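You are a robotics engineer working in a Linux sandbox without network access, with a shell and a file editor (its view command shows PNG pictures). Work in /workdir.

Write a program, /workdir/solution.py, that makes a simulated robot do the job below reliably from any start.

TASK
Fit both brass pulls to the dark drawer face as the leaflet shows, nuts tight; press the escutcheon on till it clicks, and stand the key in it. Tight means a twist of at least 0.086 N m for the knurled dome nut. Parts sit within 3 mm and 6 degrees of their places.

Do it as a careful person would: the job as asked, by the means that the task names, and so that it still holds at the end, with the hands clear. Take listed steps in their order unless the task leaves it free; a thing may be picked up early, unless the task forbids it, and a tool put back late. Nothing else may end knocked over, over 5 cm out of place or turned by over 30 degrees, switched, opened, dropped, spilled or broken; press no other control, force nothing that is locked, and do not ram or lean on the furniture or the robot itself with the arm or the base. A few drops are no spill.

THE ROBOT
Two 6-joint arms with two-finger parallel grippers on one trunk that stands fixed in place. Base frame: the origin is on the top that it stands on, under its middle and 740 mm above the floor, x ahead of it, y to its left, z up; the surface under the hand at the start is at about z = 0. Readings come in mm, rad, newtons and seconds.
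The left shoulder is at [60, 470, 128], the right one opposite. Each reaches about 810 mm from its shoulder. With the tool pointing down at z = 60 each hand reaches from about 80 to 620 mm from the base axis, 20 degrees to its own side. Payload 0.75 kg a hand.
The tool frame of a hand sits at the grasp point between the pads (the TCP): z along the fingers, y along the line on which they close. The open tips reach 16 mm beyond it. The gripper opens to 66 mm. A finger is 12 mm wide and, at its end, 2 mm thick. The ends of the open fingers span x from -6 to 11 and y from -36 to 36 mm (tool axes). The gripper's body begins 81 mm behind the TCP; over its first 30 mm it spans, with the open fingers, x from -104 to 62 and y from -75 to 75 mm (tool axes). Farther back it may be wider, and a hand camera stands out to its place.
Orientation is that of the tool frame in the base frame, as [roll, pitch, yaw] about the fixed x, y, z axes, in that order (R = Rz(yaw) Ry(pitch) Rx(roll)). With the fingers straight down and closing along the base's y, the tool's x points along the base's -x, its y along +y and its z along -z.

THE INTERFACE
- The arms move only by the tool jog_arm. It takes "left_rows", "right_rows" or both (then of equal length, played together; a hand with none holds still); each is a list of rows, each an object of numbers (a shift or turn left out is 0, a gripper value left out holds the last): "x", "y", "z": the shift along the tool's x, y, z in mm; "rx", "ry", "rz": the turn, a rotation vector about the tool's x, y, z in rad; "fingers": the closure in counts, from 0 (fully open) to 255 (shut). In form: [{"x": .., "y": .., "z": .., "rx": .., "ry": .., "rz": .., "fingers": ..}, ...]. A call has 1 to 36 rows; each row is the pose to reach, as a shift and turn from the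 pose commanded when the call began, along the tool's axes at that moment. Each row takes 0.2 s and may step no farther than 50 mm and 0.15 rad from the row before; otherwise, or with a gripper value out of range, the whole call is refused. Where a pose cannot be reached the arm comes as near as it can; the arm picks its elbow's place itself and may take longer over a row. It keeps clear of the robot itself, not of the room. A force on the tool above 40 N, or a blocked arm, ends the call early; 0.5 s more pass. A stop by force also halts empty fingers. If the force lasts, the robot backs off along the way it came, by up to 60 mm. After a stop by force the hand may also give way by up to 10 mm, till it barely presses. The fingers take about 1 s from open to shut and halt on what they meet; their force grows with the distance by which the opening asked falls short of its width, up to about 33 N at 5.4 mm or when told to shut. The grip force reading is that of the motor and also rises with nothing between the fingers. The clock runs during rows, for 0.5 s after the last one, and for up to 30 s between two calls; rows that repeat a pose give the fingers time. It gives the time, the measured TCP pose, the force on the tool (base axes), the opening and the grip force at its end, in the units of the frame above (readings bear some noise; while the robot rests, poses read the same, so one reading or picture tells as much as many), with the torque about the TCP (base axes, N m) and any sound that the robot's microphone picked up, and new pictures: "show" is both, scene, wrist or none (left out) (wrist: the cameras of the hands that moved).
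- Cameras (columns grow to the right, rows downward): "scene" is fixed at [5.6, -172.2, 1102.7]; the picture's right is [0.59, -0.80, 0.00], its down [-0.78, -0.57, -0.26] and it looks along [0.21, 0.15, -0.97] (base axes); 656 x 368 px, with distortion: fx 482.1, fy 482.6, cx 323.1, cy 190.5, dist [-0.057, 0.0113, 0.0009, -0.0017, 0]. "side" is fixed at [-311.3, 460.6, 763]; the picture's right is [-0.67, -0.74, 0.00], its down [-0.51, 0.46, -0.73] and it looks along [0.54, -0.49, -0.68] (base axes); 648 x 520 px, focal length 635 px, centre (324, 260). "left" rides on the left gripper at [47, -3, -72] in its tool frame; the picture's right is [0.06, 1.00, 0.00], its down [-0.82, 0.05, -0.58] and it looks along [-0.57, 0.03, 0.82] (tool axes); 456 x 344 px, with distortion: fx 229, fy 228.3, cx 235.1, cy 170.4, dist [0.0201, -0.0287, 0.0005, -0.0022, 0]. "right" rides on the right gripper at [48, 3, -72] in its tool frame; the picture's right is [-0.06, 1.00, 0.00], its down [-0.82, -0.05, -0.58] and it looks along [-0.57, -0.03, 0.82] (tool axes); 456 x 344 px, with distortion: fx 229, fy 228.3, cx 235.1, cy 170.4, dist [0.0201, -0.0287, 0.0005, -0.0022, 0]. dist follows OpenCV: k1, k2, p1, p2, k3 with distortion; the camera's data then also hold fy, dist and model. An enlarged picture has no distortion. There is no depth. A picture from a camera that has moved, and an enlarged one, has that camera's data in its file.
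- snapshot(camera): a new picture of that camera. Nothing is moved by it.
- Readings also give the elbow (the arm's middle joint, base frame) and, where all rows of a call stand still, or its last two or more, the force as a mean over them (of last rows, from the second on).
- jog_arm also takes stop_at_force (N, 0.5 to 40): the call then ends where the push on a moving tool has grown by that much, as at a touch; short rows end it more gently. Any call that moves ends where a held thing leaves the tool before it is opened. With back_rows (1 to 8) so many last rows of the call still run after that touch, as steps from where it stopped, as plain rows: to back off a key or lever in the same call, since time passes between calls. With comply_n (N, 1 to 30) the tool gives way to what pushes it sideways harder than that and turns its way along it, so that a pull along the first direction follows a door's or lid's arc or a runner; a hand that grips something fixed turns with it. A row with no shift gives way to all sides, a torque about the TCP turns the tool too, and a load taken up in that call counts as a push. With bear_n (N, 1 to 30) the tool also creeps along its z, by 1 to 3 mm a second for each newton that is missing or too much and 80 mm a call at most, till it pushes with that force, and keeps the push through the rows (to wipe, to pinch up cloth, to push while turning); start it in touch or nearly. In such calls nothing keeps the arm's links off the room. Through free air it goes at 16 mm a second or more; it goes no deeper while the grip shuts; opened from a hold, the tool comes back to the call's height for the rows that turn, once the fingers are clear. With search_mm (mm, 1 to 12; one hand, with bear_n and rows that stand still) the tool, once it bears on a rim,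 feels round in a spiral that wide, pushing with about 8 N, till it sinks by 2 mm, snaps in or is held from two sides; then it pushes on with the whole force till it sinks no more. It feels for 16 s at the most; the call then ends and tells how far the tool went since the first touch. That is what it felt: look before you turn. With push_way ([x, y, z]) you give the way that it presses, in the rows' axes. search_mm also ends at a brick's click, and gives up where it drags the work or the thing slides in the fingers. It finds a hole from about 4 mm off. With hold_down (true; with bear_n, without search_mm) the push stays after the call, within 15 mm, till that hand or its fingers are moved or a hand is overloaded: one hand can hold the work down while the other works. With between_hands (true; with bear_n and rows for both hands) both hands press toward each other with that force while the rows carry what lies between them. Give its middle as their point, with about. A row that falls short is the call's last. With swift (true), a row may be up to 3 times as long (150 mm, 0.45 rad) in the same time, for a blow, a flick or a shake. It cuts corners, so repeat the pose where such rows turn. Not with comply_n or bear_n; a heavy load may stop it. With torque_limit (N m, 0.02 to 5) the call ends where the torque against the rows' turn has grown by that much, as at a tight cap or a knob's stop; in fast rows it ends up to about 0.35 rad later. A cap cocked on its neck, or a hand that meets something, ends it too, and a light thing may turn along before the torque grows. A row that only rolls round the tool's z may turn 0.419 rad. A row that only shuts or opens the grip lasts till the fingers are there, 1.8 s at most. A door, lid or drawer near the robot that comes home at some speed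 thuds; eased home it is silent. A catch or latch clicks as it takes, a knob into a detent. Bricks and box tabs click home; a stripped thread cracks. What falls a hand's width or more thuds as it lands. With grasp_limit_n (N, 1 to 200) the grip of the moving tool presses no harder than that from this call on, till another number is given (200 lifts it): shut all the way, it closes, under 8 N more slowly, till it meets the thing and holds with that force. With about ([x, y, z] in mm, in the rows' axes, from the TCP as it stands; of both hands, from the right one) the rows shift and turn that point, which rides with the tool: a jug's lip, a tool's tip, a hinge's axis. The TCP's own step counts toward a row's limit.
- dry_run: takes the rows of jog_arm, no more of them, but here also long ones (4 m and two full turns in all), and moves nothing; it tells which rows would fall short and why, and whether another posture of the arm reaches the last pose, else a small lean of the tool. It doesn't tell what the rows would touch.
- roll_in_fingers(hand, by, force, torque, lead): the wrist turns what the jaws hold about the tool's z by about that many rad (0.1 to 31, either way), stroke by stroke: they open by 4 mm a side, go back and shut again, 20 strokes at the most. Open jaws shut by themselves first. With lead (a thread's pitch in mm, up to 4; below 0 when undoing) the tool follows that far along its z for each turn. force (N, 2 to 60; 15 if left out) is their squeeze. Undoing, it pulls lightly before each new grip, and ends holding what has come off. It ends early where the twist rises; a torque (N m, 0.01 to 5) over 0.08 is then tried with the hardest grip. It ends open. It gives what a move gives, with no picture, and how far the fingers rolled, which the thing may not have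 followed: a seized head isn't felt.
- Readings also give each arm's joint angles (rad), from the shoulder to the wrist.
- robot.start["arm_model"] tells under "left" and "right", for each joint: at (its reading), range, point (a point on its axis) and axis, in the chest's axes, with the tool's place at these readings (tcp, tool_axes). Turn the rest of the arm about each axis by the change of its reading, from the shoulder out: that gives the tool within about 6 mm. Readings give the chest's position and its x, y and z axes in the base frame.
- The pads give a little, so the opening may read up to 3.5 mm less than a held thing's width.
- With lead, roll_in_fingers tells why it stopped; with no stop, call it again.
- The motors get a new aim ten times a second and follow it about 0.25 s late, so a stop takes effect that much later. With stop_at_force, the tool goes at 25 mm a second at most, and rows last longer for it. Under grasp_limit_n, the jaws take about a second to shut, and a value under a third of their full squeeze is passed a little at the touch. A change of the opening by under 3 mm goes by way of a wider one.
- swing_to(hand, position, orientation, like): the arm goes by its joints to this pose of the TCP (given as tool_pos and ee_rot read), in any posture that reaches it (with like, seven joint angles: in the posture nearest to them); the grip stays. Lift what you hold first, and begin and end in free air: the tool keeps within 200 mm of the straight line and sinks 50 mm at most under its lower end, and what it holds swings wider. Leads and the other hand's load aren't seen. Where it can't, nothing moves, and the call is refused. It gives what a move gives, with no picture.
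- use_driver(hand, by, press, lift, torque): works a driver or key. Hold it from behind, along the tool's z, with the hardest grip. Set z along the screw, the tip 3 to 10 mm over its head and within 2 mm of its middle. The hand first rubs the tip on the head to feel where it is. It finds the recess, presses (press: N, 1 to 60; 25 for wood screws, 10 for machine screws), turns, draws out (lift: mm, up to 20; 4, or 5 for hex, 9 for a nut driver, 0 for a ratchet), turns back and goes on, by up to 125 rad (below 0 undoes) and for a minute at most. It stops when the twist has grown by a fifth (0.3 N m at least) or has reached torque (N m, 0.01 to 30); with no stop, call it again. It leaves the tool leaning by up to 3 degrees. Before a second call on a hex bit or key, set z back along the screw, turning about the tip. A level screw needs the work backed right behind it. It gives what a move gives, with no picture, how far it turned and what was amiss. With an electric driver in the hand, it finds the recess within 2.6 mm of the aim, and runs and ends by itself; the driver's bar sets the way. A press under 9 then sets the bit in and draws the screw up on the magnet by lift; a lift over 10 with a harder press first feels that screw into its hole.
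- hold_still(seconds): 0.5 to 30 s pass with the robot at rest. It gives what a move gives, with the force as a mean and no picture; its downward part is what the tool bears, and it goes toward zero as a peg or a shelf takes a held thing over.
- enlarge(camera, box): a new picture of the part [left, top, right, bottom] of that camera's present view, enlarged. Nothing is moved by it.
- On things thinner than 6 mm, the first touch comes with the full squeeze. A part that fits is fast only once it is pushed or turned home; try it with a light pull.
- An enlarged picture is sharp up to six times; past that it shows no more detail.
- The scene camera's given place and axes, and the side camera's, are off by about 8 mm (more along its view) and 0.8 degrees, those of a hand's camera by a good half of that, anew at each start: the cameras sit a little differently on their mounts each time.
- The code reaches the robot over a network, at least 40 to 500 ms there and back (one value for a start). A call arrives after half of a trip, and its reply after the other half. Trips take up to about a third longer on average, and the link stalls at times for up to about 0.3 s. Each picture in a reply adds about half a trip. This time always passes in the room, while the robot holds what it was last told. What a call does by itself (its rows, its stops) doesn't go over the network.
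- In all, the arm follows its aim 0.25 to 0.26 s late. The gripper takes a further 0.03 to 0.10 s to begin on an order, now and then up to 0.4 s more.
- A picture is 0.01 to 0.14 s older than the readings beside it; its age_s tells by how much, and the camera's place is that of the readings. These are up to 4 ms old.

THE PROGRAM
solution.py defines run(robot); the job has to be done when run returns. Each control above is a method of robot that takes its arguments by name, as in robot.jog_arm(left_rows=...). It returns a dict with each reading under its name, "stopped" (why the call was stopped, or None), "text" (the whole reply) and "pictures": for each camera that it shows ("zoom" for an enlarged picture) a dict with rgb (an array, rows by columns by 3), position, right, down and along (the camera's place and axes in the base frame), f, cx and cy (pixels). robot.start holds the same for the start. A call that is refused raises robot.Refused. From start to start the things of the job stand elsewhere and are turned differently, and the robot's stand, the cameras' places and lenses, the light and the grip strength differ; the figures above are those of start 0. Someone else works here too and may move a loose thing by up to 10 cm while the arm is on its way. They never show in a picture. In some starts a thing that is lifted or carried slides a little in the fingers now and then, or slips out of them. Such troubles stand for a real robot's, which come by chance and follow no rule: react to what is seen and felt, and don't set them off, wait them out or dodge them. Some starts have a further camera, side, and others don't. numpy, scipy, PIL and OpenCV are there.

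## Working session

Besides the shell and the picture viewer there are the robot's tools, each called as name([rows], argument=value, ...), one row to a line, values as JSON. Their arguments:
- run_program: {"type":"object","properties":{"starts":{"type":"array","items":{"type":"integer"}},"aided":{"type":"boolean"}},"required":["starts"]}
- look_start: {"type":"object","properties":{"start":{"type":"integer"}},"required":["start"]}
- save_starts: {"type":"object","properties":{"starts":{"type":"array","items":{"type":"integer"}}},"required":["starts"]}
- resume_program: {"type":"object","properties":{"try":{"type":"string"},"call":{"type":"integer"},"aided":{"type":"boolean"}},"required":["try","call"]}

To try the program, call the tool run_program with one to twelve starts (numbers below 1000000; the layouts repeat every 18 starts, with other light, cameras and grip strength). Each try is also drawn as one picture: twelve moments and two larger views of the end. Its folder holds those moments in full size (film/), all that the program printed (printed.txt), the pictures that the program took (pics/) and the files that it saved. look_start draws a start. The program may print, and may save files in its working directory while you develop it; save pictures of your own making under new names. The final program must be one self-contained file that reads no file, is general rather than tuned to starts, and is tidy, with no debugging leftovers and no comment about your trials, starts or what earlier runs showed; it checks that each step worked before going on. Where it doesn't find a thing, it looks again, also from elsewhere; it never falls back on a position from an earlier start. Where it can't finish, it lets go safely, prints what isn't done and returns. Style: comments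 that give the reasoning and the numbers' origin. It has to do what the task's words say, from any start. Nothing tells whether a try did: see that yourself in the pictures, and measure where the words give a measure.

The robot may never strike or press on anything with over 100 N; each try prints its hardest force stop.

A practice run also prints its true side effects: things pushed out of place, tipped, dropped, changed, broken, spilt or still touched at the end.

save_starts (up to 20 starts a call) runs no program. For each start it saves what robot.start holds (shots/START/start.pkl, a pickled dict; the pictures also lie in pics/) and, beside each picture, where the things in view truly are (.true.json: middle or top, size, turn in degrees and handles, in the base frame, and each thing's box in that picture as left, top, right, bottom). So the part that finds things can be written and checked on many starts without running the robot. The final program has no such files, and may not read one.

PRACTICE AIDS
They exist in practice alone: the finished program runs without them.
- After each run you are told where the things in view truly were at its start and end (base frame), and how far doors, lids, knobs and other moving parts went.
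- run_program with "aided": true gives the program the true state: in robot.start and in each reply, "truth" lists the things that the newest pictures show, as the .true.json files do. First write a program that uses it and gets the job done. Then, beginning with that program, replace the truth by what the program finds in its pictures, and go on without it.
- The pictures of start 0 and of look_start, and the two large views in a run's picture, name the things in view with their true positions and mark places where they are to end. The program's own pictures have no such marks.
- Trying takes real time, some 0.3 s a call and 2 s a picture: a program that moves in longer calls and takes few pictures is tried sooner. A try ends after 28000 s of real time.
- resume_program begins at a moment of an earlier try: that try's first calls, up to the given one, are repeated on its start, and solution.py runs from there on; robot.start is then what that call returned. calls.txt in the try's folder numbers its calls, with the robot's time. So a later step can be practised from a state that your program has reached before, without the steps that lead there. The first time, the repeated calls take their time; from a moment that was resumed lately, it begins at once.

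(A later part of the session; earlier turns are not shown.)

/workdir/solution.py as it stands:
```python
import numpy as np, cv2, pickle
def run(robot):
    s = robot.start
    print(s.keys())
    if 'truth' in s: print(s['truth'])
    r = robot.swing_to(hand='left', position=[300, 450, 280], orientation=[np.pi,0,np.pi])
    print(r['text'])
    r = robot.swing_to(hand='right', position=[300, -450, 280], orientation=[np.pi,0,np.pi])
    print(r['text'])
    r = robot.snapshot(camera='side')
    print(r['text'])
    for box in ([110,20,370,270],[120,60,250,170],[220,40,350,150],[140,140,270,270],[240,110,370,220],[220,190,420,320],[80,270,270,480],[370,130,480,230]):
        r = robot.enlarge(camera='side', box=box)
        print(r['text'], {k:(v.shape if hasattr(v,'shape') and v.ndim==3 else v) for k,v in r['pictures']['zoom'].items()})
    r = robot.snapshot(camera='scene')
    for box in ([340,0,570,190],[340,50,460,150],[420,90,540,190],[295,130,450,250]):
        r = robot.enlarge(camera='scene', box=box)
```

```bash
cd /workdir; ls runs/002_start0 runs/002_start0/pics; head -c 5000 runs/002_start0/printed.txt; cat runs/002_start0/calls.txt
```

```text
runs/002_start0:
calls.txt
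film
film.png
pics
printed.txt
solution.py

runs/002_start0/pics:
000_left.json
000_left.png
000_right.json
000_right.png
000_scene.json
000_scene.png
000_side.json
000_side.png
003_side.json
003_side.png
004_zoom.json
004_zoom.png
005_zoom.json
005_zoom.png
006_zoom.json
006_zoom.png
007_zoom.json
007_zoom.png
008_zoom.json
008_zoom.png
009_zoom.json
009_zoom.png
010_zoom.json
010_zoom.png
011_zoom.json
011_zoom.png
012_scene.json
012_scene.png
013_zoom.json
013_zoom.png
014_zoom.json
014_zoom.png
015_zoom.json
015_zoom.png
016_zoom.json
016_zoom.png
dict_keys(['stopped', 'text', 'time_s', 'left_tool_pos', 'left_ee_rot', 'left_contact_force', 'left_torque', 'left_finger_gap', 'left_gripper_force', 'left_joint angles', 'left_elbow', 'right_tool_pos', 'right_ee_rot', 'right_contact_force', 'right_torque', 'right_finger_gap', 'right_gripper_force', 'right_joint angles', 'right_elbow', 'chest position', 'chest axes', 'truth', 'pictures', 'arm_model'])
[{'name': 'brass backplate', 'centre': [264.0, 273.0, 22.0], 'size': [100.0, 50.0, 6.0], 'yaw': -91.0, 'tilt': 0, 'foot_top_z': [19.0, 25.0]}, {'name': 'brass bail', 'centre': [182.0, 193.0, 3.0], 'size': [72.0, 45.0, 8.0], 'yaw': 118.0, 'tilt': 3, 'foot_top_z': [-2.0, 9.0]}, {'name': 'brass backplate', 'centre': [344.0, 230.0, 22.0], 'size': [100.0, 50.0, 6.0], 'yaw': -106.0, 'tilt': 0, 'foot_top_z': [19.0, 25.0]}, {'name': 'brass bail', 'centre': [193.0, 348.0, 3.0], 'size': [72.0, 45.0, 8.0], 'yaw': 79.0, 'tilt': 3, 'foot_top_z': [-2.0, 9.0]}, {'name': 'brass pivot collar', 'centre': [232.0, -111.0, 6.0], 'size': [18.0, 18.0, 12.0], 'yaw': 123.0, 'tilt': 0, 'foot_top_z': [0.0, 13.0]}, {'name': 'brass pivot collar', 'centre': [338.0, -319.0, 15.0], 'size': [18.0, 18.0, 12.0], 'yaw': -172.0, 'tilt': 0, 'foot_top_z': [9.0, 22.0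]}, {'name': 'brass pivot collar', 'centre': [433.0, -373.0, 6.0], 'size': [18.0, 18.0, 12.0], 'yaw': 175.0, 'tilt': 0, 'foot_top_z': [0.0, 13.0]}, {'name': 'brass pivot collar', 'centre': [321.0, -469.0, 15.0], 'size': [18.0, 18.0, 12.0], 'yaw': -122.0, 'tilt': 0, 'foot_top_z': [9.0, 22.0]}, {'name': 'steel drawer key', 'centre': [363.0, -456.0, 41.0], 'size': [5.0, 26.0, 59.0], 'yaw': -90.0, 'tilt': 4, 'foot_top_z': [11.0, 71.0]}, {'name': 'knurled dome nut', 'centre': [379.0, -87.0, 7.0], 'size': [15.0, 15.0, 14.0], 'yaw': -153.0, 'tilt': 0, 'foot_top_z': [0.0, 14.0]}, {'name': 'knurled dome nut', 'centre': [181.0, -108.0, 7.0], 'size': [15.0, 15.0, 14.0], 'yaw': -96.0, 'tilt': 0, 'foot_top_z': [0.0, 14.0]}, {'name': 'knurled dome nut', 'centre': [119.0, -166.0, 7.0], 'size': [15.0, 15.0, 14.0], 'yaw': 129.0, 'tilt': 0, 'foot_top_z': [0.0, 14.0]}, {'name': 'knurled dome nut', 'centre': [197.0, -527.0, 7.0], 'size': [15.0, 15.0, 14.0], 'yaw': -42.0, 'tilt': 0, 'foot_top_z': [0.0, 14.0]}, {'name': 'brass escutcheon', 'centre': [289.0, -384.0, 10.0], 'size': [46.0, 37.0, 2.0], 'yaw': -112.0, 'tilt': 0, 'foot_top_z': [9.0, 11.0]}, {'name': 'brasses leaflet', 'centre': [553.0, -115.0, 133.0], 'size': [420.0, 193.0, 265.0], 'yaw': -87.0, 'tilt': 0, 'foot_top_z': [0.0, 265.0]}, {'name': 'work gloves', 'centre': [598.0, 349.0, 13.0], 'size': [270.0, 161.0, 26.0], 'yaw': -70.0, 'tilt': 0, 'foot_top_z': [0.0, 26.0]}]
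time_s: 1.9
left_tool_pos: [301.6, 449.1, 276.8]
left_ee_rot: [-3.142, -0.018, -3.14]
left_contact_force: [4.6, -1.3, 3.1]
left_torque: [-0.01, 0.11, 0.09]
left_finger_gap: 65.9
left_gripper_force: 0.0
left_joint angles: [0.086, -0.36, 0.0, 1.775, 0.002, 1.745, 0.086]
left_elbow: [11.5, 471.8, 428.5]
right_tool_pos: [289.5, -202.6, 309.4]
right_ee_rot: [-3.13, -0.016, -3.136]
right_contact_force: [0.2, 0.8, 0.4]
right_torque: [-0.09, 0.02, -0.03]
right_finger_gap: 65.9
right_gripper_force: 0.0
right_joint angles: [0.86, 0.028, 0.0, 1.262, 0.003, 1.871, 0.853]
right_elbow: [103.6, -417.4, 425.7]
chest position: [-0.0, -0.1, 127.9]
chest axes: [[1.0, 0.0001, 0.0], [-0.0001, 1.0, 0.0], [0.0, 0.0, 1.0]]
time_s: 3.5
left_tool_pos: [301.4, 449.1, 276.3]
left_ee_rot: [-3.141, -0.019, -3.142]
left_contact_force: [3.5, -0.4, 3.2]
left_torque: [0.01, 0.06, 0.06]
left_finger_gap: 65.9
left_gripper_force: 0.0
left_joint angles: [0.086, -0.361, 0.0, 1.777, 0.002, 1.745, 0.086]
left_elbow: [11.5, 471.8, 428.5]
right_tool_pos: [301.8, -448.7, 276.7]
right_ee_rot: [-3.14, -0.019, -3.141]
right_contact_force: [4.9, 1.2, 3.1]
right_torque: [0.01, 0.09, -0.11]
right_finger_gap: 65.9
right_gripper_force: 0.1
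right_joint angles: [0.089, -0.36, 0.0, 1.775, 0.0, 1.745, 0.089]
right_elbow: [13.4, -473.9, 432.2]
chest position: [-0.0, -0.1, 127.9]
chest axes: [[1.0, 0.0, 0.0], [0.0, 1.0, 0.0], [0.0, 0.0, 1.0]]
taken
2.08 times; it has an f, cx and cy of its own {'position': array([-311.3,  460.6,  763. ]), 'right': array([-0.6697, -0.7427,  0.    ]), 'down': array([-0.5058,  0.4561, -0.7322]), 'along': array([ 0.5438, -0.4903, -0.6811]), 'f': 1320.1, 'cx': 498.7, 'cy': 499.2, 'age_s': 0.118, 'rgb': (520, 648, 3)}
4.73 times; it has an f, cx and cy of its own {'position': array([-311.3,  460.6,  763. ]), 'right': array([-0.6697, -0.7427,  0.    ]), 'down': array([-0.5058,  0.4561, -0.7322]), 'along': array([ 0.5438, -0.4903, -0.6811]), 'f': 3000.3, 'cx': 981.1, 'cy': 945.5, 'age_s': 0.108, 'rgb': (520, 648, 3)}
4.73 times; it has an f, cx and cy of its own {'position': array([-311.3,  460.6,  763. ]), 'right': array([-0.6697, -0.7427,  0.    ]), 'down': array([-0.5058,  0.4561, -0.7322]), 'along': array([ 0.5438, -0.4903, -0.6811]), 'f': 3000.3, 'cx': 508.4, 'cy': 1040.0, 'age_s': 0.125, 'rgb': (520, 648, 31 1.9 s swing_to
2 3.5 s swing_to
3 3.6 s snapshot
4 3.8 s enlarge
5 4.0 s enlarge
6 4.1 s enlarge
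7 4.3 s enlarge
8 4.4 s enlarge
9 4.6 s enlarge
10 4.7 s enlarge
11 4.9 s enlarge
12 5.2 s snapshot
13 5.3 s enlarge
14 5.5 s enlarge
15 5.7 s enlarge
16 5.8 s enlarge
```

```bash
cd /workdir; cat > mont.py <<'EOF'
import sys, cv2, numpy as np
# usage: mont.py out cols scale files...
out=sys.argv[1]; cols=int(sys.argv[2]); sc=float(sys.argv[3])
ims=[]
for f in sys.argv[4:]:
    im=cv2.imread(f)
    if im is None: continue
    im=cv2.resize(im,None,fx=sc,fy=sc,interpolation=cv2.INTER_AREA if sc<1 else cv2.INTER_CUBIC)
    cv2.putText(im,f.split('/')[-1][:-4],(3,12),0,0.45,(0,255,0),1)
    ims.append(im)
h=max(i.shape[0] for i in ims); w=max(i.shape[1] for i in ims)
rows=(len(ims)+cols-1)//cols
g=np.zeros((rows*h,cols*w,3),np.uint8)
for k,i in enumerate(ims):
    g[(k//cols)*h:(k//cols)*h+i.shape[0],(k%cols)*w:(k%cols)*w+i.shape[1]]=i
cv2.imwrite(out,g)
EOF
P=runs/002_start0/pics; python3 mont.py v/a.png 2 1 $P/005_zoom.png $P/006_zoom.png $P/007_zoom.png $P/008_zoom.png;  python3 mont.py v/b.png 2 1 $P/004_zoom.png $P/009_zoom.png $P/010_zoom.png $P/011_zoom.png; python3 mont.py v/c.png 2 1 $P/01[3-6]_zoom.png
```

```text
(no output)
```

View /workdir/v/a.png

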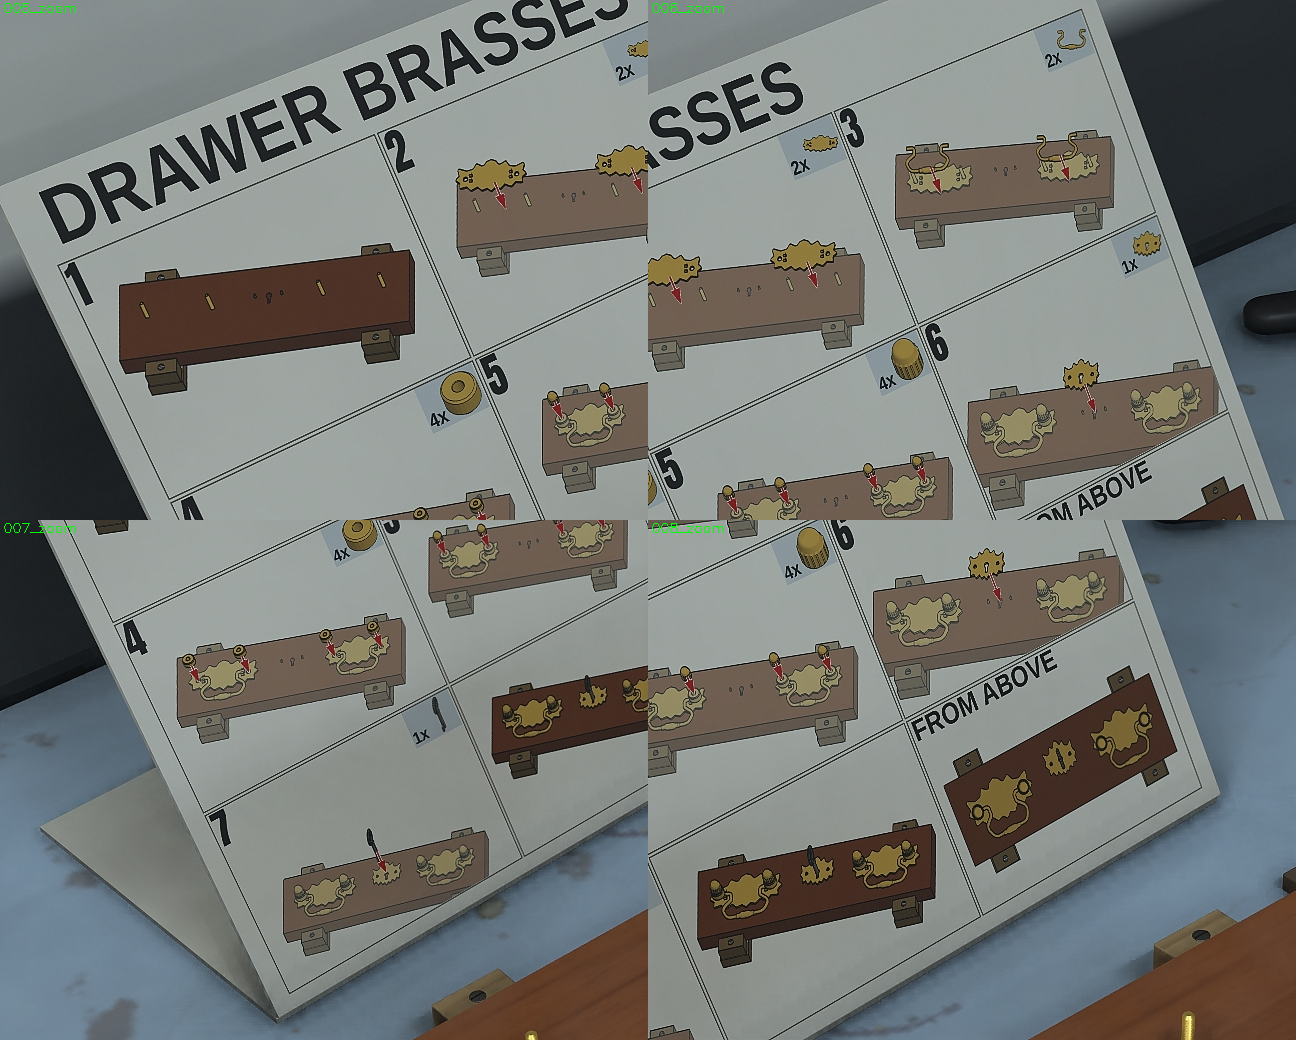

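View /workdir/v/b.png

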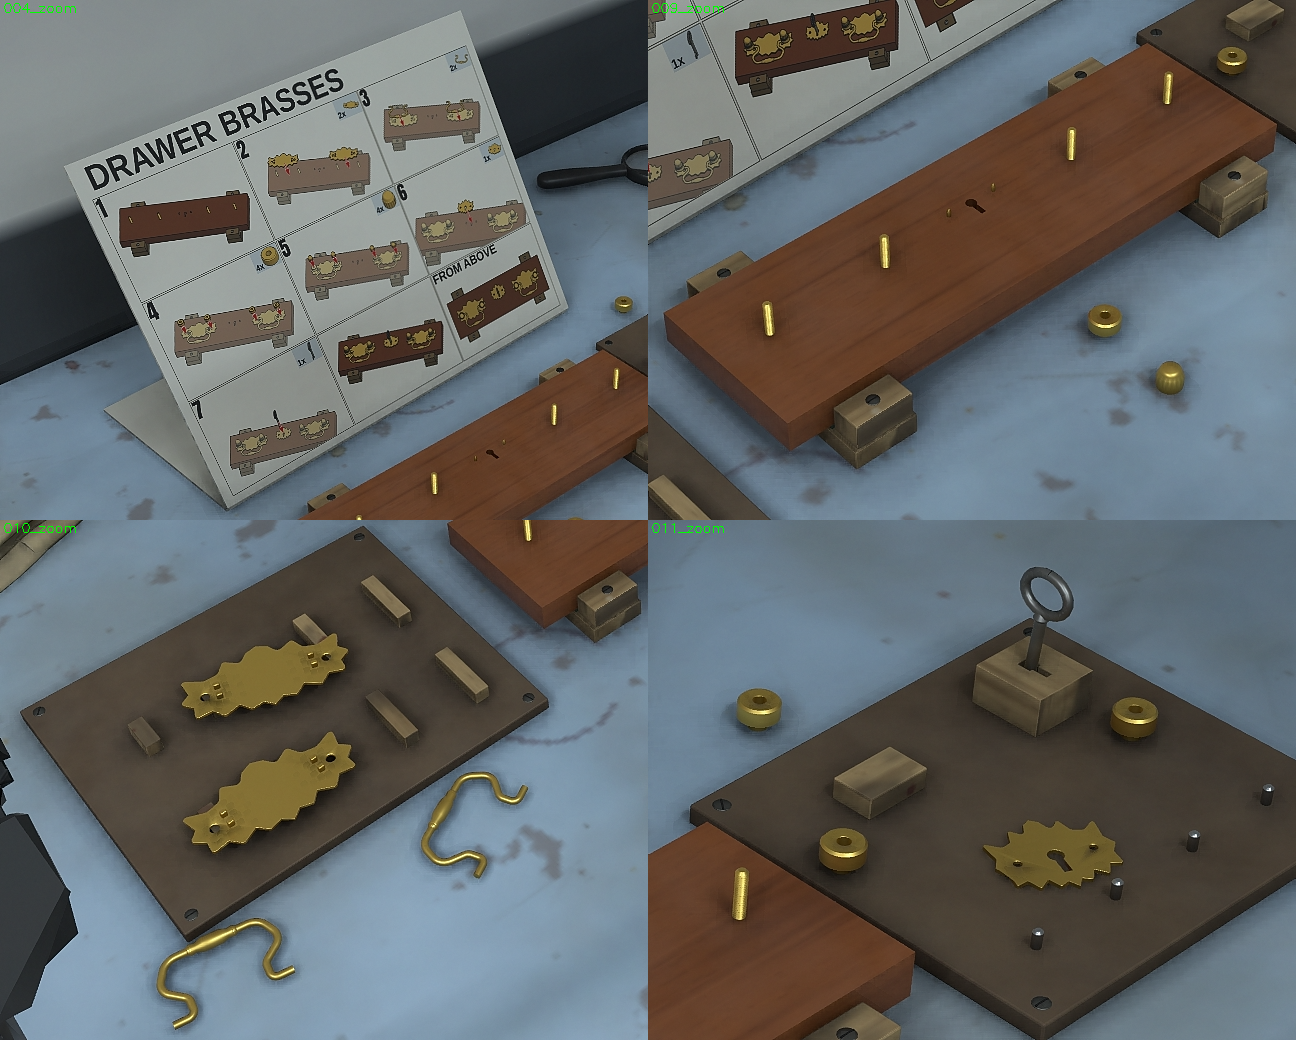

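View /workdir/v/c.png

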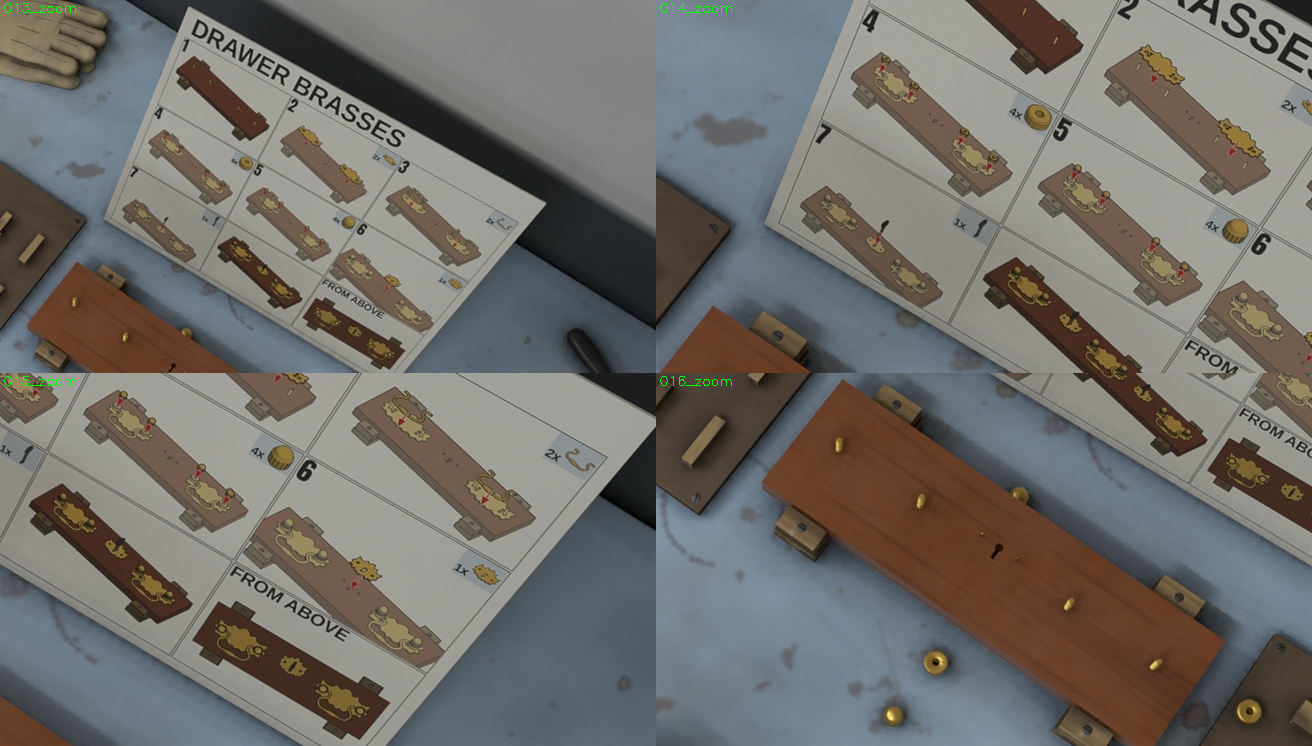

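```bash
cd /workdir; cat > truth.py <<'EOF'
import json,glob
def things(s):
    out=[]
    for f in sorted(glob.glob(f'shots/{s}/pics/*.true.json')):
        for t in json.load(open(f))['things']:
            if not any(o['name']==t['name'] and o['centre']==t['centre'] for o in out): out.append(t)
    return out
if __name__=='__main__':
    for s in range(18):
        T=things(s)
        print('--',s)
        for n in ['brass backplate','brass bail','brass pivot collar','knurled dome nut','brass escutcheon','steel drawer key','brasses leaflet']:
            print('  ',n.split()[-1][:6],' '.join('(%d,%d,%d%s%s)'%(*t['centre'], '' if n.split()[-1] in('collar','nut') else ' y%d'%t['yaw'],' t%d'%t['tilt'] if t['tilt'] else '') for t in T if t['name']==n),end=' |')
        print()
EOF
python3 truth.py
```

```text
-- 0
   backpl (264,273,22 y-91) (344,230,22 y-106) |   bail (182,193,3 y118 t3) (193,348,3 y79 t3) |   collar (232,-111,6) (338,-319,15) (433,-373,6) (321,-469,15) |   nut (379,-87,7) (181,-108,7) (119,-166,7) (197,-527,7) |   escutc (289,-384,10 y-112) |   key (363,-456,41 y-90 t4) |   leafle (553,-115,133 y-87) |
-- 1
   backpl (277,423,22 y-89) (371,423,22 y-94) |   bail (369,302,11 y160 t9) (183,288,3 y-179 t3) |   collar (408,133,6) (138,42,6) (72,-275,6) (434,-300,6) |   nut (207,132,7) (336,-221,16) (242,160,7) (277,-242,16) |   escutc (356,-161,20 y-96) |   key (363,-256,41 y-90 t4) |   leafle (569,110,133 y-93) |
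-- 2
   backpl (233,416,22 y-80) (307,435,22 y-90) |   bail (125,94,3 y9 t3) (347,310,12 y52 t3) |   collar (419,-211,6) (335,-129,6) (75,-294,6) (130,-46,6) |   nut (126,-175,7) (248,-196,16) (335,-389,7 t90) (193,45,7) |   escutc (311,-214,20 y-87) |   key (313,-306,41 y-90 t4) |   leafle (473,32,133 y-86) |
-- 3
   backpl (285,384,21 y-94 t21) (357,385,22 y-90) |   bail (172,221,3 y-171 t3) (437,331,9 y83 t16) |   collar (293,-256,15) (176,-355,6) (209,-219,8 t90) (204,-381,8 t90) |   nut (491,-426,7) (396,-41,7) (117,-53,7) (195,-170,7) |   escutc (364,-283,19 y-83 t22) |   key (363,-356,41 y-90 t4) |   leafle (556,-53,133 y-91) |
-- 4
   backpl (272,385,22 y-90) (347,365,22 y-83) |   bail (353,222,18 y126 t26) (176,335,3 y-17 t3) |   collar (141,-58,6) (178,-342,6) (91,-92,6) (184,-260,6) |   nut (384,77,7) (475,-216,7) (294,-351,16) (110,-271,7) |   escutc (311,-265,10 y-94) |   key (363,-356,41 y-90 t4) |   leafle (535,40,133 y-97) |
-- 5
   backpl (222,371,22 y-99) (326,370,19 y-84 t17) |   bail (147,175,3 y-165 t3) (330,234,17 y-78 t18) |   collar (213,-253,15) (195,-476,6) (236,-357,15) (341,-97,6) |   nut (334,-53,7) (192,-20,7) (348,-190,7) (147,-196,7) |   escutc (311,-252,20 y-80) |   key (313,-356,41 y-90 t4) |   leafle (496,-2,133 y-96) |
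-- 6
   backpl (275,436,22 y-95) (357,435,22 y-90) |   bail (361,308,22 y23 t5) (188,298,3 y-104 t3) |   collar (163,-267,6) (479,-243,6) (208,-98,6) (435,-323,6) |   nut (258,-216,16) (122,-146,7) (195,-210,7) (208,-171,7 t90) |   escutc (309,-231,10 y-71) |   key (363,-306,41 y-90 t4) |   leafle (504,27,133 y-91) |
-- 7
   backpl (272,285,22 y-90) (369,271,21 y-85 t22) |   bail (168,32,3 y64 t3) (190,286,7 y-6 t9) |   collar (391,-99,6) (213,-170,6) (294,-368,15) (315,-428,15) |   nut (37,-330,7) (195,-277,7) (541,-407,7) (475,-457,7) |   escutc (362,-350,20 y-95) |   key (363,-456,41 y-90 t4) |   leafle (563,-97,133 y-83) |
-- 8
   backpl (273,373,22 y-87) (381,368,19 y-85 t15) |   bail (161,65,3 y67 t3) (178,193,3 y-169 t3) |   collar (290,-372,15) (308,-189,6) (193,-414,6) (497,-290,6) |   nut (240,-70,7) (375,-68,7) (174,-335,7) (163,-198,7) |   escutc (291,-301,10 y-117) |   key (363,-356,41 y-90 t4) |   leafle (535,-9,133 y-86) |
-- 9
   backpl (222,435,22 y-90) (303,421,22 y-103) |   bail (200,268,15 y131 t25) (107,293,3 y91 t3) |   collar (184,129,6) (378,-330,6) (31,-273,6) (239,-426,6) |   nut (134,-174,7) (60,-122,7) (347,-12,7) (176,-158,16) |   escutc (243,-249,10 y-92) |   key (313,-306,41 y-90 t4) |   leafle (494,44,133 y-85) |
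-- 10
   backpl (269,370,22 y-91) (354,371,22 y-83) |   bail (179,64,3 y169 t3) (182,300,3 y129 t3) |   collar (401,-268,15) (232,-3,6) (431,-185,6) (72,-205,6) |   nut (124,-292,7) (132,-19,7) (381,-32,7) (354,-463,7) |   escutc (296,-280,10 y-125) |   key (363,-356,41 y-90 t4) |   leafle (579,60,133 y-91) |
-- 11
   backpl (275,420,22 y-94) (366,417,22 y-82) |   bail (193,65,3 y-32 t3) (343,247,9 y7 t16) |   collar (235,-3,6) (407,-441,6) (96,-16,6) (322,-416,6) |   nut (414,-10,7) (476,-322,7) (120,-355,7) (193,-101,7) |   escutc (283,-220,10 y-56) |   key (363,-306,41 y-90 t4) |   leafle (581,56,133 y-84) |
-- 12
   backpl (287,468,21 y-92 t20) (367,467,22 y-95) |   bail (210,180,3 y-80 t3) (227,344,15 y-36 t16) |   collar (213,7,6) (98,-208,6) (162,-350,6) (497,-252,6) |   nut (409,63,7) (277,-98,7) (75,-58,7) (399,21,7) |   escutc (358,-208,10 y-92) |   key (363,-256,41 y-90 t4) |   leafle (557,113,133 y-84) |
-- 13
   backpl (286,371,21 y-92 t21) (379,371,19 y-89 t16) |   bail (370,244,12 y131 t3) (198,389,3 y-90 t3) |   collar (427,-16,6) (432,-64,6) (212,-221,8 t90) (137,-180,6) |   nut (189,-280,7) (274,-380,16) (101,-334,7) (228,-37,7) |   escutc (304,-319,10 y-82) |   key (363,-356,41 y-90 t4) |   leafle (583,-89,133 y-85) |
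-- 14
   backpl (272,385,22 y-90) (357,385,22 y-90) |   bail (369,232,12 y60 t3) (186,353,6 y-151 t8) |   collar (459,-231,6) (383,-15,6) (386,-61,6) (246,-425,6) |   nut (184,-289,7) (171,-107,7) (460,-420,7) (313,-322,16) |   escutc (302,-267,10 y-95) |   key (363,-356,41 y-90 t4) |   leafle (562,27,133 y-93) |
-- 15
   backpl (272,435,22 y-90) (349,412,22 y-81) |   bail (166,53,3 y-26 t3) (183,306,3 y20 t3) |   collar (241,-24,6) (457,-231,6) (431,-277,6) (150,-130,6) |   nut (391,126,7) (322,-399,7) (296,-140,7 t90) (228,-92,7) |   escutc (279,-231,14 y-120 t13) |   key (363,-306,41 y-90 t4) |   leafle (549,42,133 y-100) |
-- 16
   backpl (222,485,22 y-90) (321,482,21 y-97 t21) |   bail (353,346,16 y-155 t9) (137,310,3 y100 t3) |   collar (313,-377,6) (148,58,6) (271,-331,6 t180) (112,-205,6) |   nut (93,64,7) (167,16,7) (143,-158,7) (389,-27,7) |   escutc (247,-168,10 y-75) |   key (313,-256,41 y-90 t4) |   leafle (532,151,133 y-89) |
-- 17
   backpl (222,335,22 y-90) (321,324,21 y-80 t20) |   bail (317,170,17 y-62 t19) (138,53,3 y-44 t3) |   collar (257,-332,15) (206,-309,15) (389,-316,6) (361,-156,6) |   nut (365,-230,7) (210,-356,16) (138,-90,7) (132,-193,7) |   escutc (312,-318,20 y-78) |   key (313,-406,41 y-90 t4) |   leafle (510,-20,133 y-92) |
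```

```bash
cd /workdir; mkdir -p dev; cat > dev/base0.py <<'EOF'
import numpy as np, cv2, pickle, time
from scipy.spatial.transform import Rotation as Rot
def rpy(v): return Rot.from_euler('xyz', v).as_matrix()
def rv(v): return Rot.from_rotvec(v).as_matrix()
def lg(R): return Rot.from_matrix(R).as_rotvec()
def Rz(a): return rv([0,0,a])
DOWN = np.diag([-1.,1,-1])
LOG=[]
class Arm:
    def __init__(s, robot, name):
        s.robot=robot; s.name=name; s.take(robot.start); s.cp=s.p.copy(); s.cR=s.R.copy()
    def take(s, r):
        n=s.name; s.r=r
        s.p=np.array(r[n+'_tool_pos'],float); s.R=rpy(r[n+'_ee_rot']); s.q=np.array(r[n+'_joint angles']); s.F=np.array(r[n+'_contact_force']); s.gap=r[n+'_finger_gap']
        return r
    def swing(s,p,R):
        r=s.take(s.robot.swing_to(hand=s.name,position=list(map(float,p)),orientation=list(Rot.from_matrix(R).as_euler('xyz'))))
        s.cp=np.array(p,float); s.cR=R.copy(); return r
    def jog(s,p=None,R=None,fingers=None,step=30,hold=0,**kw):
        p=s.cp if p is None else np.array(p,float); R=s.cR if R is None else R
        d=s.cR.T@(p-s.cp); w=lg(s.cR.T@R)
        n=max(1,int(np.ceil(max(np.linalg.norm(d)/step,np.linalg.norm(w)/0.14))))
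        rows=[]
        for i in list(range(1,n+1))+[n]*hold:
            row=dict(zip(('x','y','z','rx','ry','rz'),map(float,np.r_[d,w]*i/n)))
            if fingers is not None: row['fingers']=fingers
            rows.append(row)
        r=s.take(s.robot.jog_arm(**{s.name+'_rows':rows},**kw))
        s.cp=p.copy(); s.cR=R.copy()
        return r
    def pic(s,box=None,tag=''):
        if box is None: r=s.robot.snapshot(camera=s.name); p=r['pictures'][s.name]
        else: r=s.robot.enlarge(camera=s.name,box=list(map(float,box))); p=r['pictures']['zoom']
        p=dict(p); p.update(tag=tag,hand=s.name,p=s.p.copy(),R=s.R.copy(),q=s.q.copy(),cp=s.cp.copy(),cR=s.cR.copy(),gap=s.gap,F=s.F.copy(),box=box)
        LOG.append(p); return p
def dump(name='log.pkl'):
    pickle.dump(LOG,open(name,'wb'))
EOF
cat > dev/e1.py <<'EOF'
def run(robot):
    L=Arm(robot,'left'); Rr=Arm(robot,'right')
    Rr.swing([300,-450,280],DOWN)
    def view(A,p,tag,zooms=((114,50,342,222),),R=DOWN):
        A.jog(p,R,hold=1); print(tag,A.p,A.q,A.F); A.pic(None,tag)
        for b in zooms: A.pic(b,tag)
    view(L,[264,273,200],'up',())
    view(L,[264,273,60],'plate',((114,20,342,192),(150,50,260,133),(220,50,330,133)))
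    view(L,[264,273,120],'up',())
    view(L,[185,195,50],'bail',((114,20,342,192),))
    view(L,[185,195,150],'up',())
    view(L,[320,40,120],'studsL')
    view(L,[320,40,80],'studsL')
    L.jog([320,40,200]); L.jog([300,400,250])
    view(Rr,[320,-80,200],'board')
    view(Rr,[330,-80,70],'keyhole',((114,20,342,192),(180,50,290,133)))
    view(Rr,[320,-190,80],'studsR')
    view(Rr,[232,-111,120],'up',())
    view(Rr,[232,-111,40],'collar',((180,50,290,133),))
    view(Rr,[181,-108,40],'nut',((180,50,290,133),))
    Rr.jog([181,-108,120])
    Rr.jog([289,-384,120])
    view(Rr,[289,-384,45],'esc',((160,40,310,153),))
    Rr.jog([289,-384,120])
    view(Rr,[363,-456,100],'key',((160,40,310,153),))
    Rr.jog([300,-400,200])
    for f in (60,120,180,220,255):
        Rr.jog(fingers=f,hold=3); print(f,Rr.gap); Rr.pic(None,'f%d'%f)
    Rr.pic((180,90,290,173),'shut')
    dump()
EOF
cat dev/base0.py dev/e1.py > solution.py
```

```text
(no output)
```

run_program(starts=[0])

```text
start 0: the program ran to its end; ended at 53 s after 62 calls; force stops 1, the hardest at 55 N; side effects: none; picture: runs/003_start0/film.png
truly, at the start (base frame, mm): brass backplate middle [264.0, 273.0, 22.0], turned -91.0 degrees; brass bail middle [182.0, 193.0, 3.0], turned 118.0 degrees; brass backplate middle [344.0, 230.0, 22.0], turned -106.0 degrees; brass bail middle [193.0, 348.0, 3.0], turned 79.0 degrees; brass pivot collar middle [232.0, -111.0, 6.0], turned 123.0 degrees; brass pivot collar middle [338.0, -319.0, 15.0], turned -172.0 degrees; brass pivot collar middle [433.0, -373.0, 6.0], turned 175.0 degrees; brass pivot collar middle [321.0, -469.0, 15.0], turned -122.0 degrees; steel drawer key middle [363.0, -456.0, 41.0], turned -90.0 degrees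; knurled dome nut middle [379.0, -87.0, 7.0], turned -153.0 degrees; knurled dome nut middle [181.0, -108.0, 7.0], turned -96.0 degrees; knurled dome nut middle [119.0, -166.0, 7.0], turned 129.0 degrees; knurled dome nut middle [197.0, -527.0, 7.0], turned -42.0 degrees; brass escutcheon middle [289.0, -384.0, 10.0], turned -112.0 degrees; brasses leaflet middle [553.0, -115.0, 133.0], turned -87.0 degrees; work gloves middle [598.0, 349.0, 13.0], turned -70.0 degrees
truly, at the end (base frame, mm): brass backplate middle [264.0, 273.0, 22.0], turned -91.0 degrees; brass bail middle [182.0, 193.0, 3.0], turned 118.0 degrees; brass backplate middle [344.0, 230.0, 22.0], turned -106.0 degrees; brass bail middle [193.0, 348.0, 3.0], turned 79.0 degrees; brass pivot collar middle [232.0, -111.0, 6.0], turned 123.0 degrees; brass pivot collar middle [338.0, -319.0, 15.0], turned -172.0 degrees; brass pivot collar middle [433.0, -373.0, 6.0], turned 175.0 degrees; brass pivot collar middle [321.0, -469.0, 15.0], turned -122.0 degrees; steel drawer key middle [363.0, -456.0, 41.0], turned -90.0 degrees; knurled dome nut middle [379.0, -87.0, 7.0], turned -153.0 degrees; knurled dome nut middle [181.0, -108.0, 7.0], turned -96.0 degrees; knurled dome nut middle [119.0, -166.0, 7.0], turned 129.0 degrees; knurled dome nut middle [197.0, -527.0, 7.0], turned -42.0 degrees; brass escutcheon middle [289.0, -384.0, 10.0], turned -112.0 degrees; brasses leaflet middle [553.0, -115.0, 133.0], turned -87.0 degrees; work gloves middle [598.0, 349.0, 13.0], turned -70.0 degrees
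up [263.9 273.  201.2] [ 0.766 -0.244  0.     1.923  0.003  1.461  0.764] [ 4.2 -4.8  2.1]
plate [265.8 271.2  64.5] [ 0.766 -0.084  0.     2.248  0.003  0.963  0.764] [ 1.4 -0.1  2.3]
up [261.1 274.4 115.1] [ 0.768 -0.173  0.     2.15   0.005  1.175  0.764] [ 0.   0.  -3.3]
bail [186.1 193.6  54.2] [ 1.145e+00 -9.000e-03  0.000e+00  2.201e+00 -2.000e-03  9.350e-01
  1.143e+00] [ 0.4 -0.7  3.2]
up [183.3 197.2 144.1] [ 1.148e+00 -1.450e-01  0.000e+00  2.019e+00 -2.000e-03  1.279e+00
  1.145e+00] [ 0.4  0.3 -3.4]
studsL [318.   41.7 119.5] [ 1.03   0.531  0.     1.166 -0.002  1.449  1.03 ] [-5.   8.9 -2.3]
studsL [320.1  38.3  85. ] [ 1.028  0.555  0.     1.241 -0.002  1.332  1.03 ] [ 1.1 -0.2  2.4]
board [319.6 -83.1 190.3] [0.981 0.396 0.    1.148 0.    1.621 0.977] [-6.  -9.5 -5.1]
keyhole [327.8 -80.6  68.2] [0.969 0.48  0.    1.428 0.    1.244 0.969] [0.2 2.3 3.1]
studsR [ 318.9 -141.5   70.9] [0.895 0.279 0.    1.738 0.019 1.086 0.845] [-4.3 -4.9 -0.4]
up [224.6 -60.6 113.6] [ 1.189  0.295  0.     1.564 -0.002  1.237  1.133] [-3.3 -7.8 -0.8]
collar [227.7 -54.2  39.1] [ 1.189  0.401  0.     1.665 -0.002  1.014  1.134] [0.8 1.5 2.4]
nut [178.6 -56.7  25.6] [ 1.295  0.384  0.     1.744 -0.01   0.974  1.248] [ 2.2  8.9 -2.1]
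esc [ 300.7 -323.3   29.6] [ 0.518 -0.037  0.     2.34   0.058  0.785  0.435] [ 1.7 -0.2  3.6]
key [ 370.4 -393.3   76.7] [ 0.208 -0.007  0.     2.11   0.066  1.021  0.122] [-6.4  0.1 -0.6]
60 50.7
120 34.8
180 19.3
220 9.3
255 0.0
```

```bash
cd /workdir; ls runs/003_start0 runs/003_start0/pics | tr '\n' ' '; P=runs/003_start0/pics;  python3 mont.py v/a.png 3 1 $(ls $P/*.png | grep -v 000_ | head -12); python3 mont.py v/b.png 3 1 $(ls $P/*.png | grep -v 000_ | tail -n +13 | head -12);  python3 mont.py v/c.png 3 1 $(ls $P/*.png | grep -v 000_ | tail -n +25 | head -12)
```

```text
runs/003_start0: calls.txt film film.png log.pkl pics printed.txt solution.py  runs/003_start0/pics: 000_left.json 000_left.png 000_right.json 000_right.png 000_scene.json 000_scene.png 000_side.json 000_side.png 003_left.json 003_left.png 006_left.json 006_left.png 007_zoom.json 007_zoom.png 008_zoom.json 008_zoom.png 009_zoom.json 009_zoom.png 011_left.json 011_left.png 013_left.json 013_left.png 014_zoom.json 014_zoom.png 017_left.json 017_left.png 019_left.json 019_left.png 020_zoom.json 020_zoom.png 022_left.json 022_left.png 023_zoom.json 023_zoom.png 029_right.json 029_right.png 030_zoom.json 030_zoom.png 032_right.json 032_right.png 033_zoom.json 033_zoom.png 034_zoom.json 034_zoom.png 036_right.json 036_right.png 037_zoom.json 037_zoom.png 040_right.json 040_right.png 042_right.json 042_right.png 043_zoom.json 043_zoom.png 045_right.json 045_right.png 046_zoom.json 046_zoom.png 051_right.json 051_right.png 052_zoom.json 052_zoom.png 055_right.json 055_right.png 056_zoom.json 056_zoom.png 060_right.json 060_right.png 062_right.json 062_right.png 065_right.json 065_right.png 067_right.json 067_right.png 069_right.json 069_right.png 070_zoom.json 070_zoom.png 
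```

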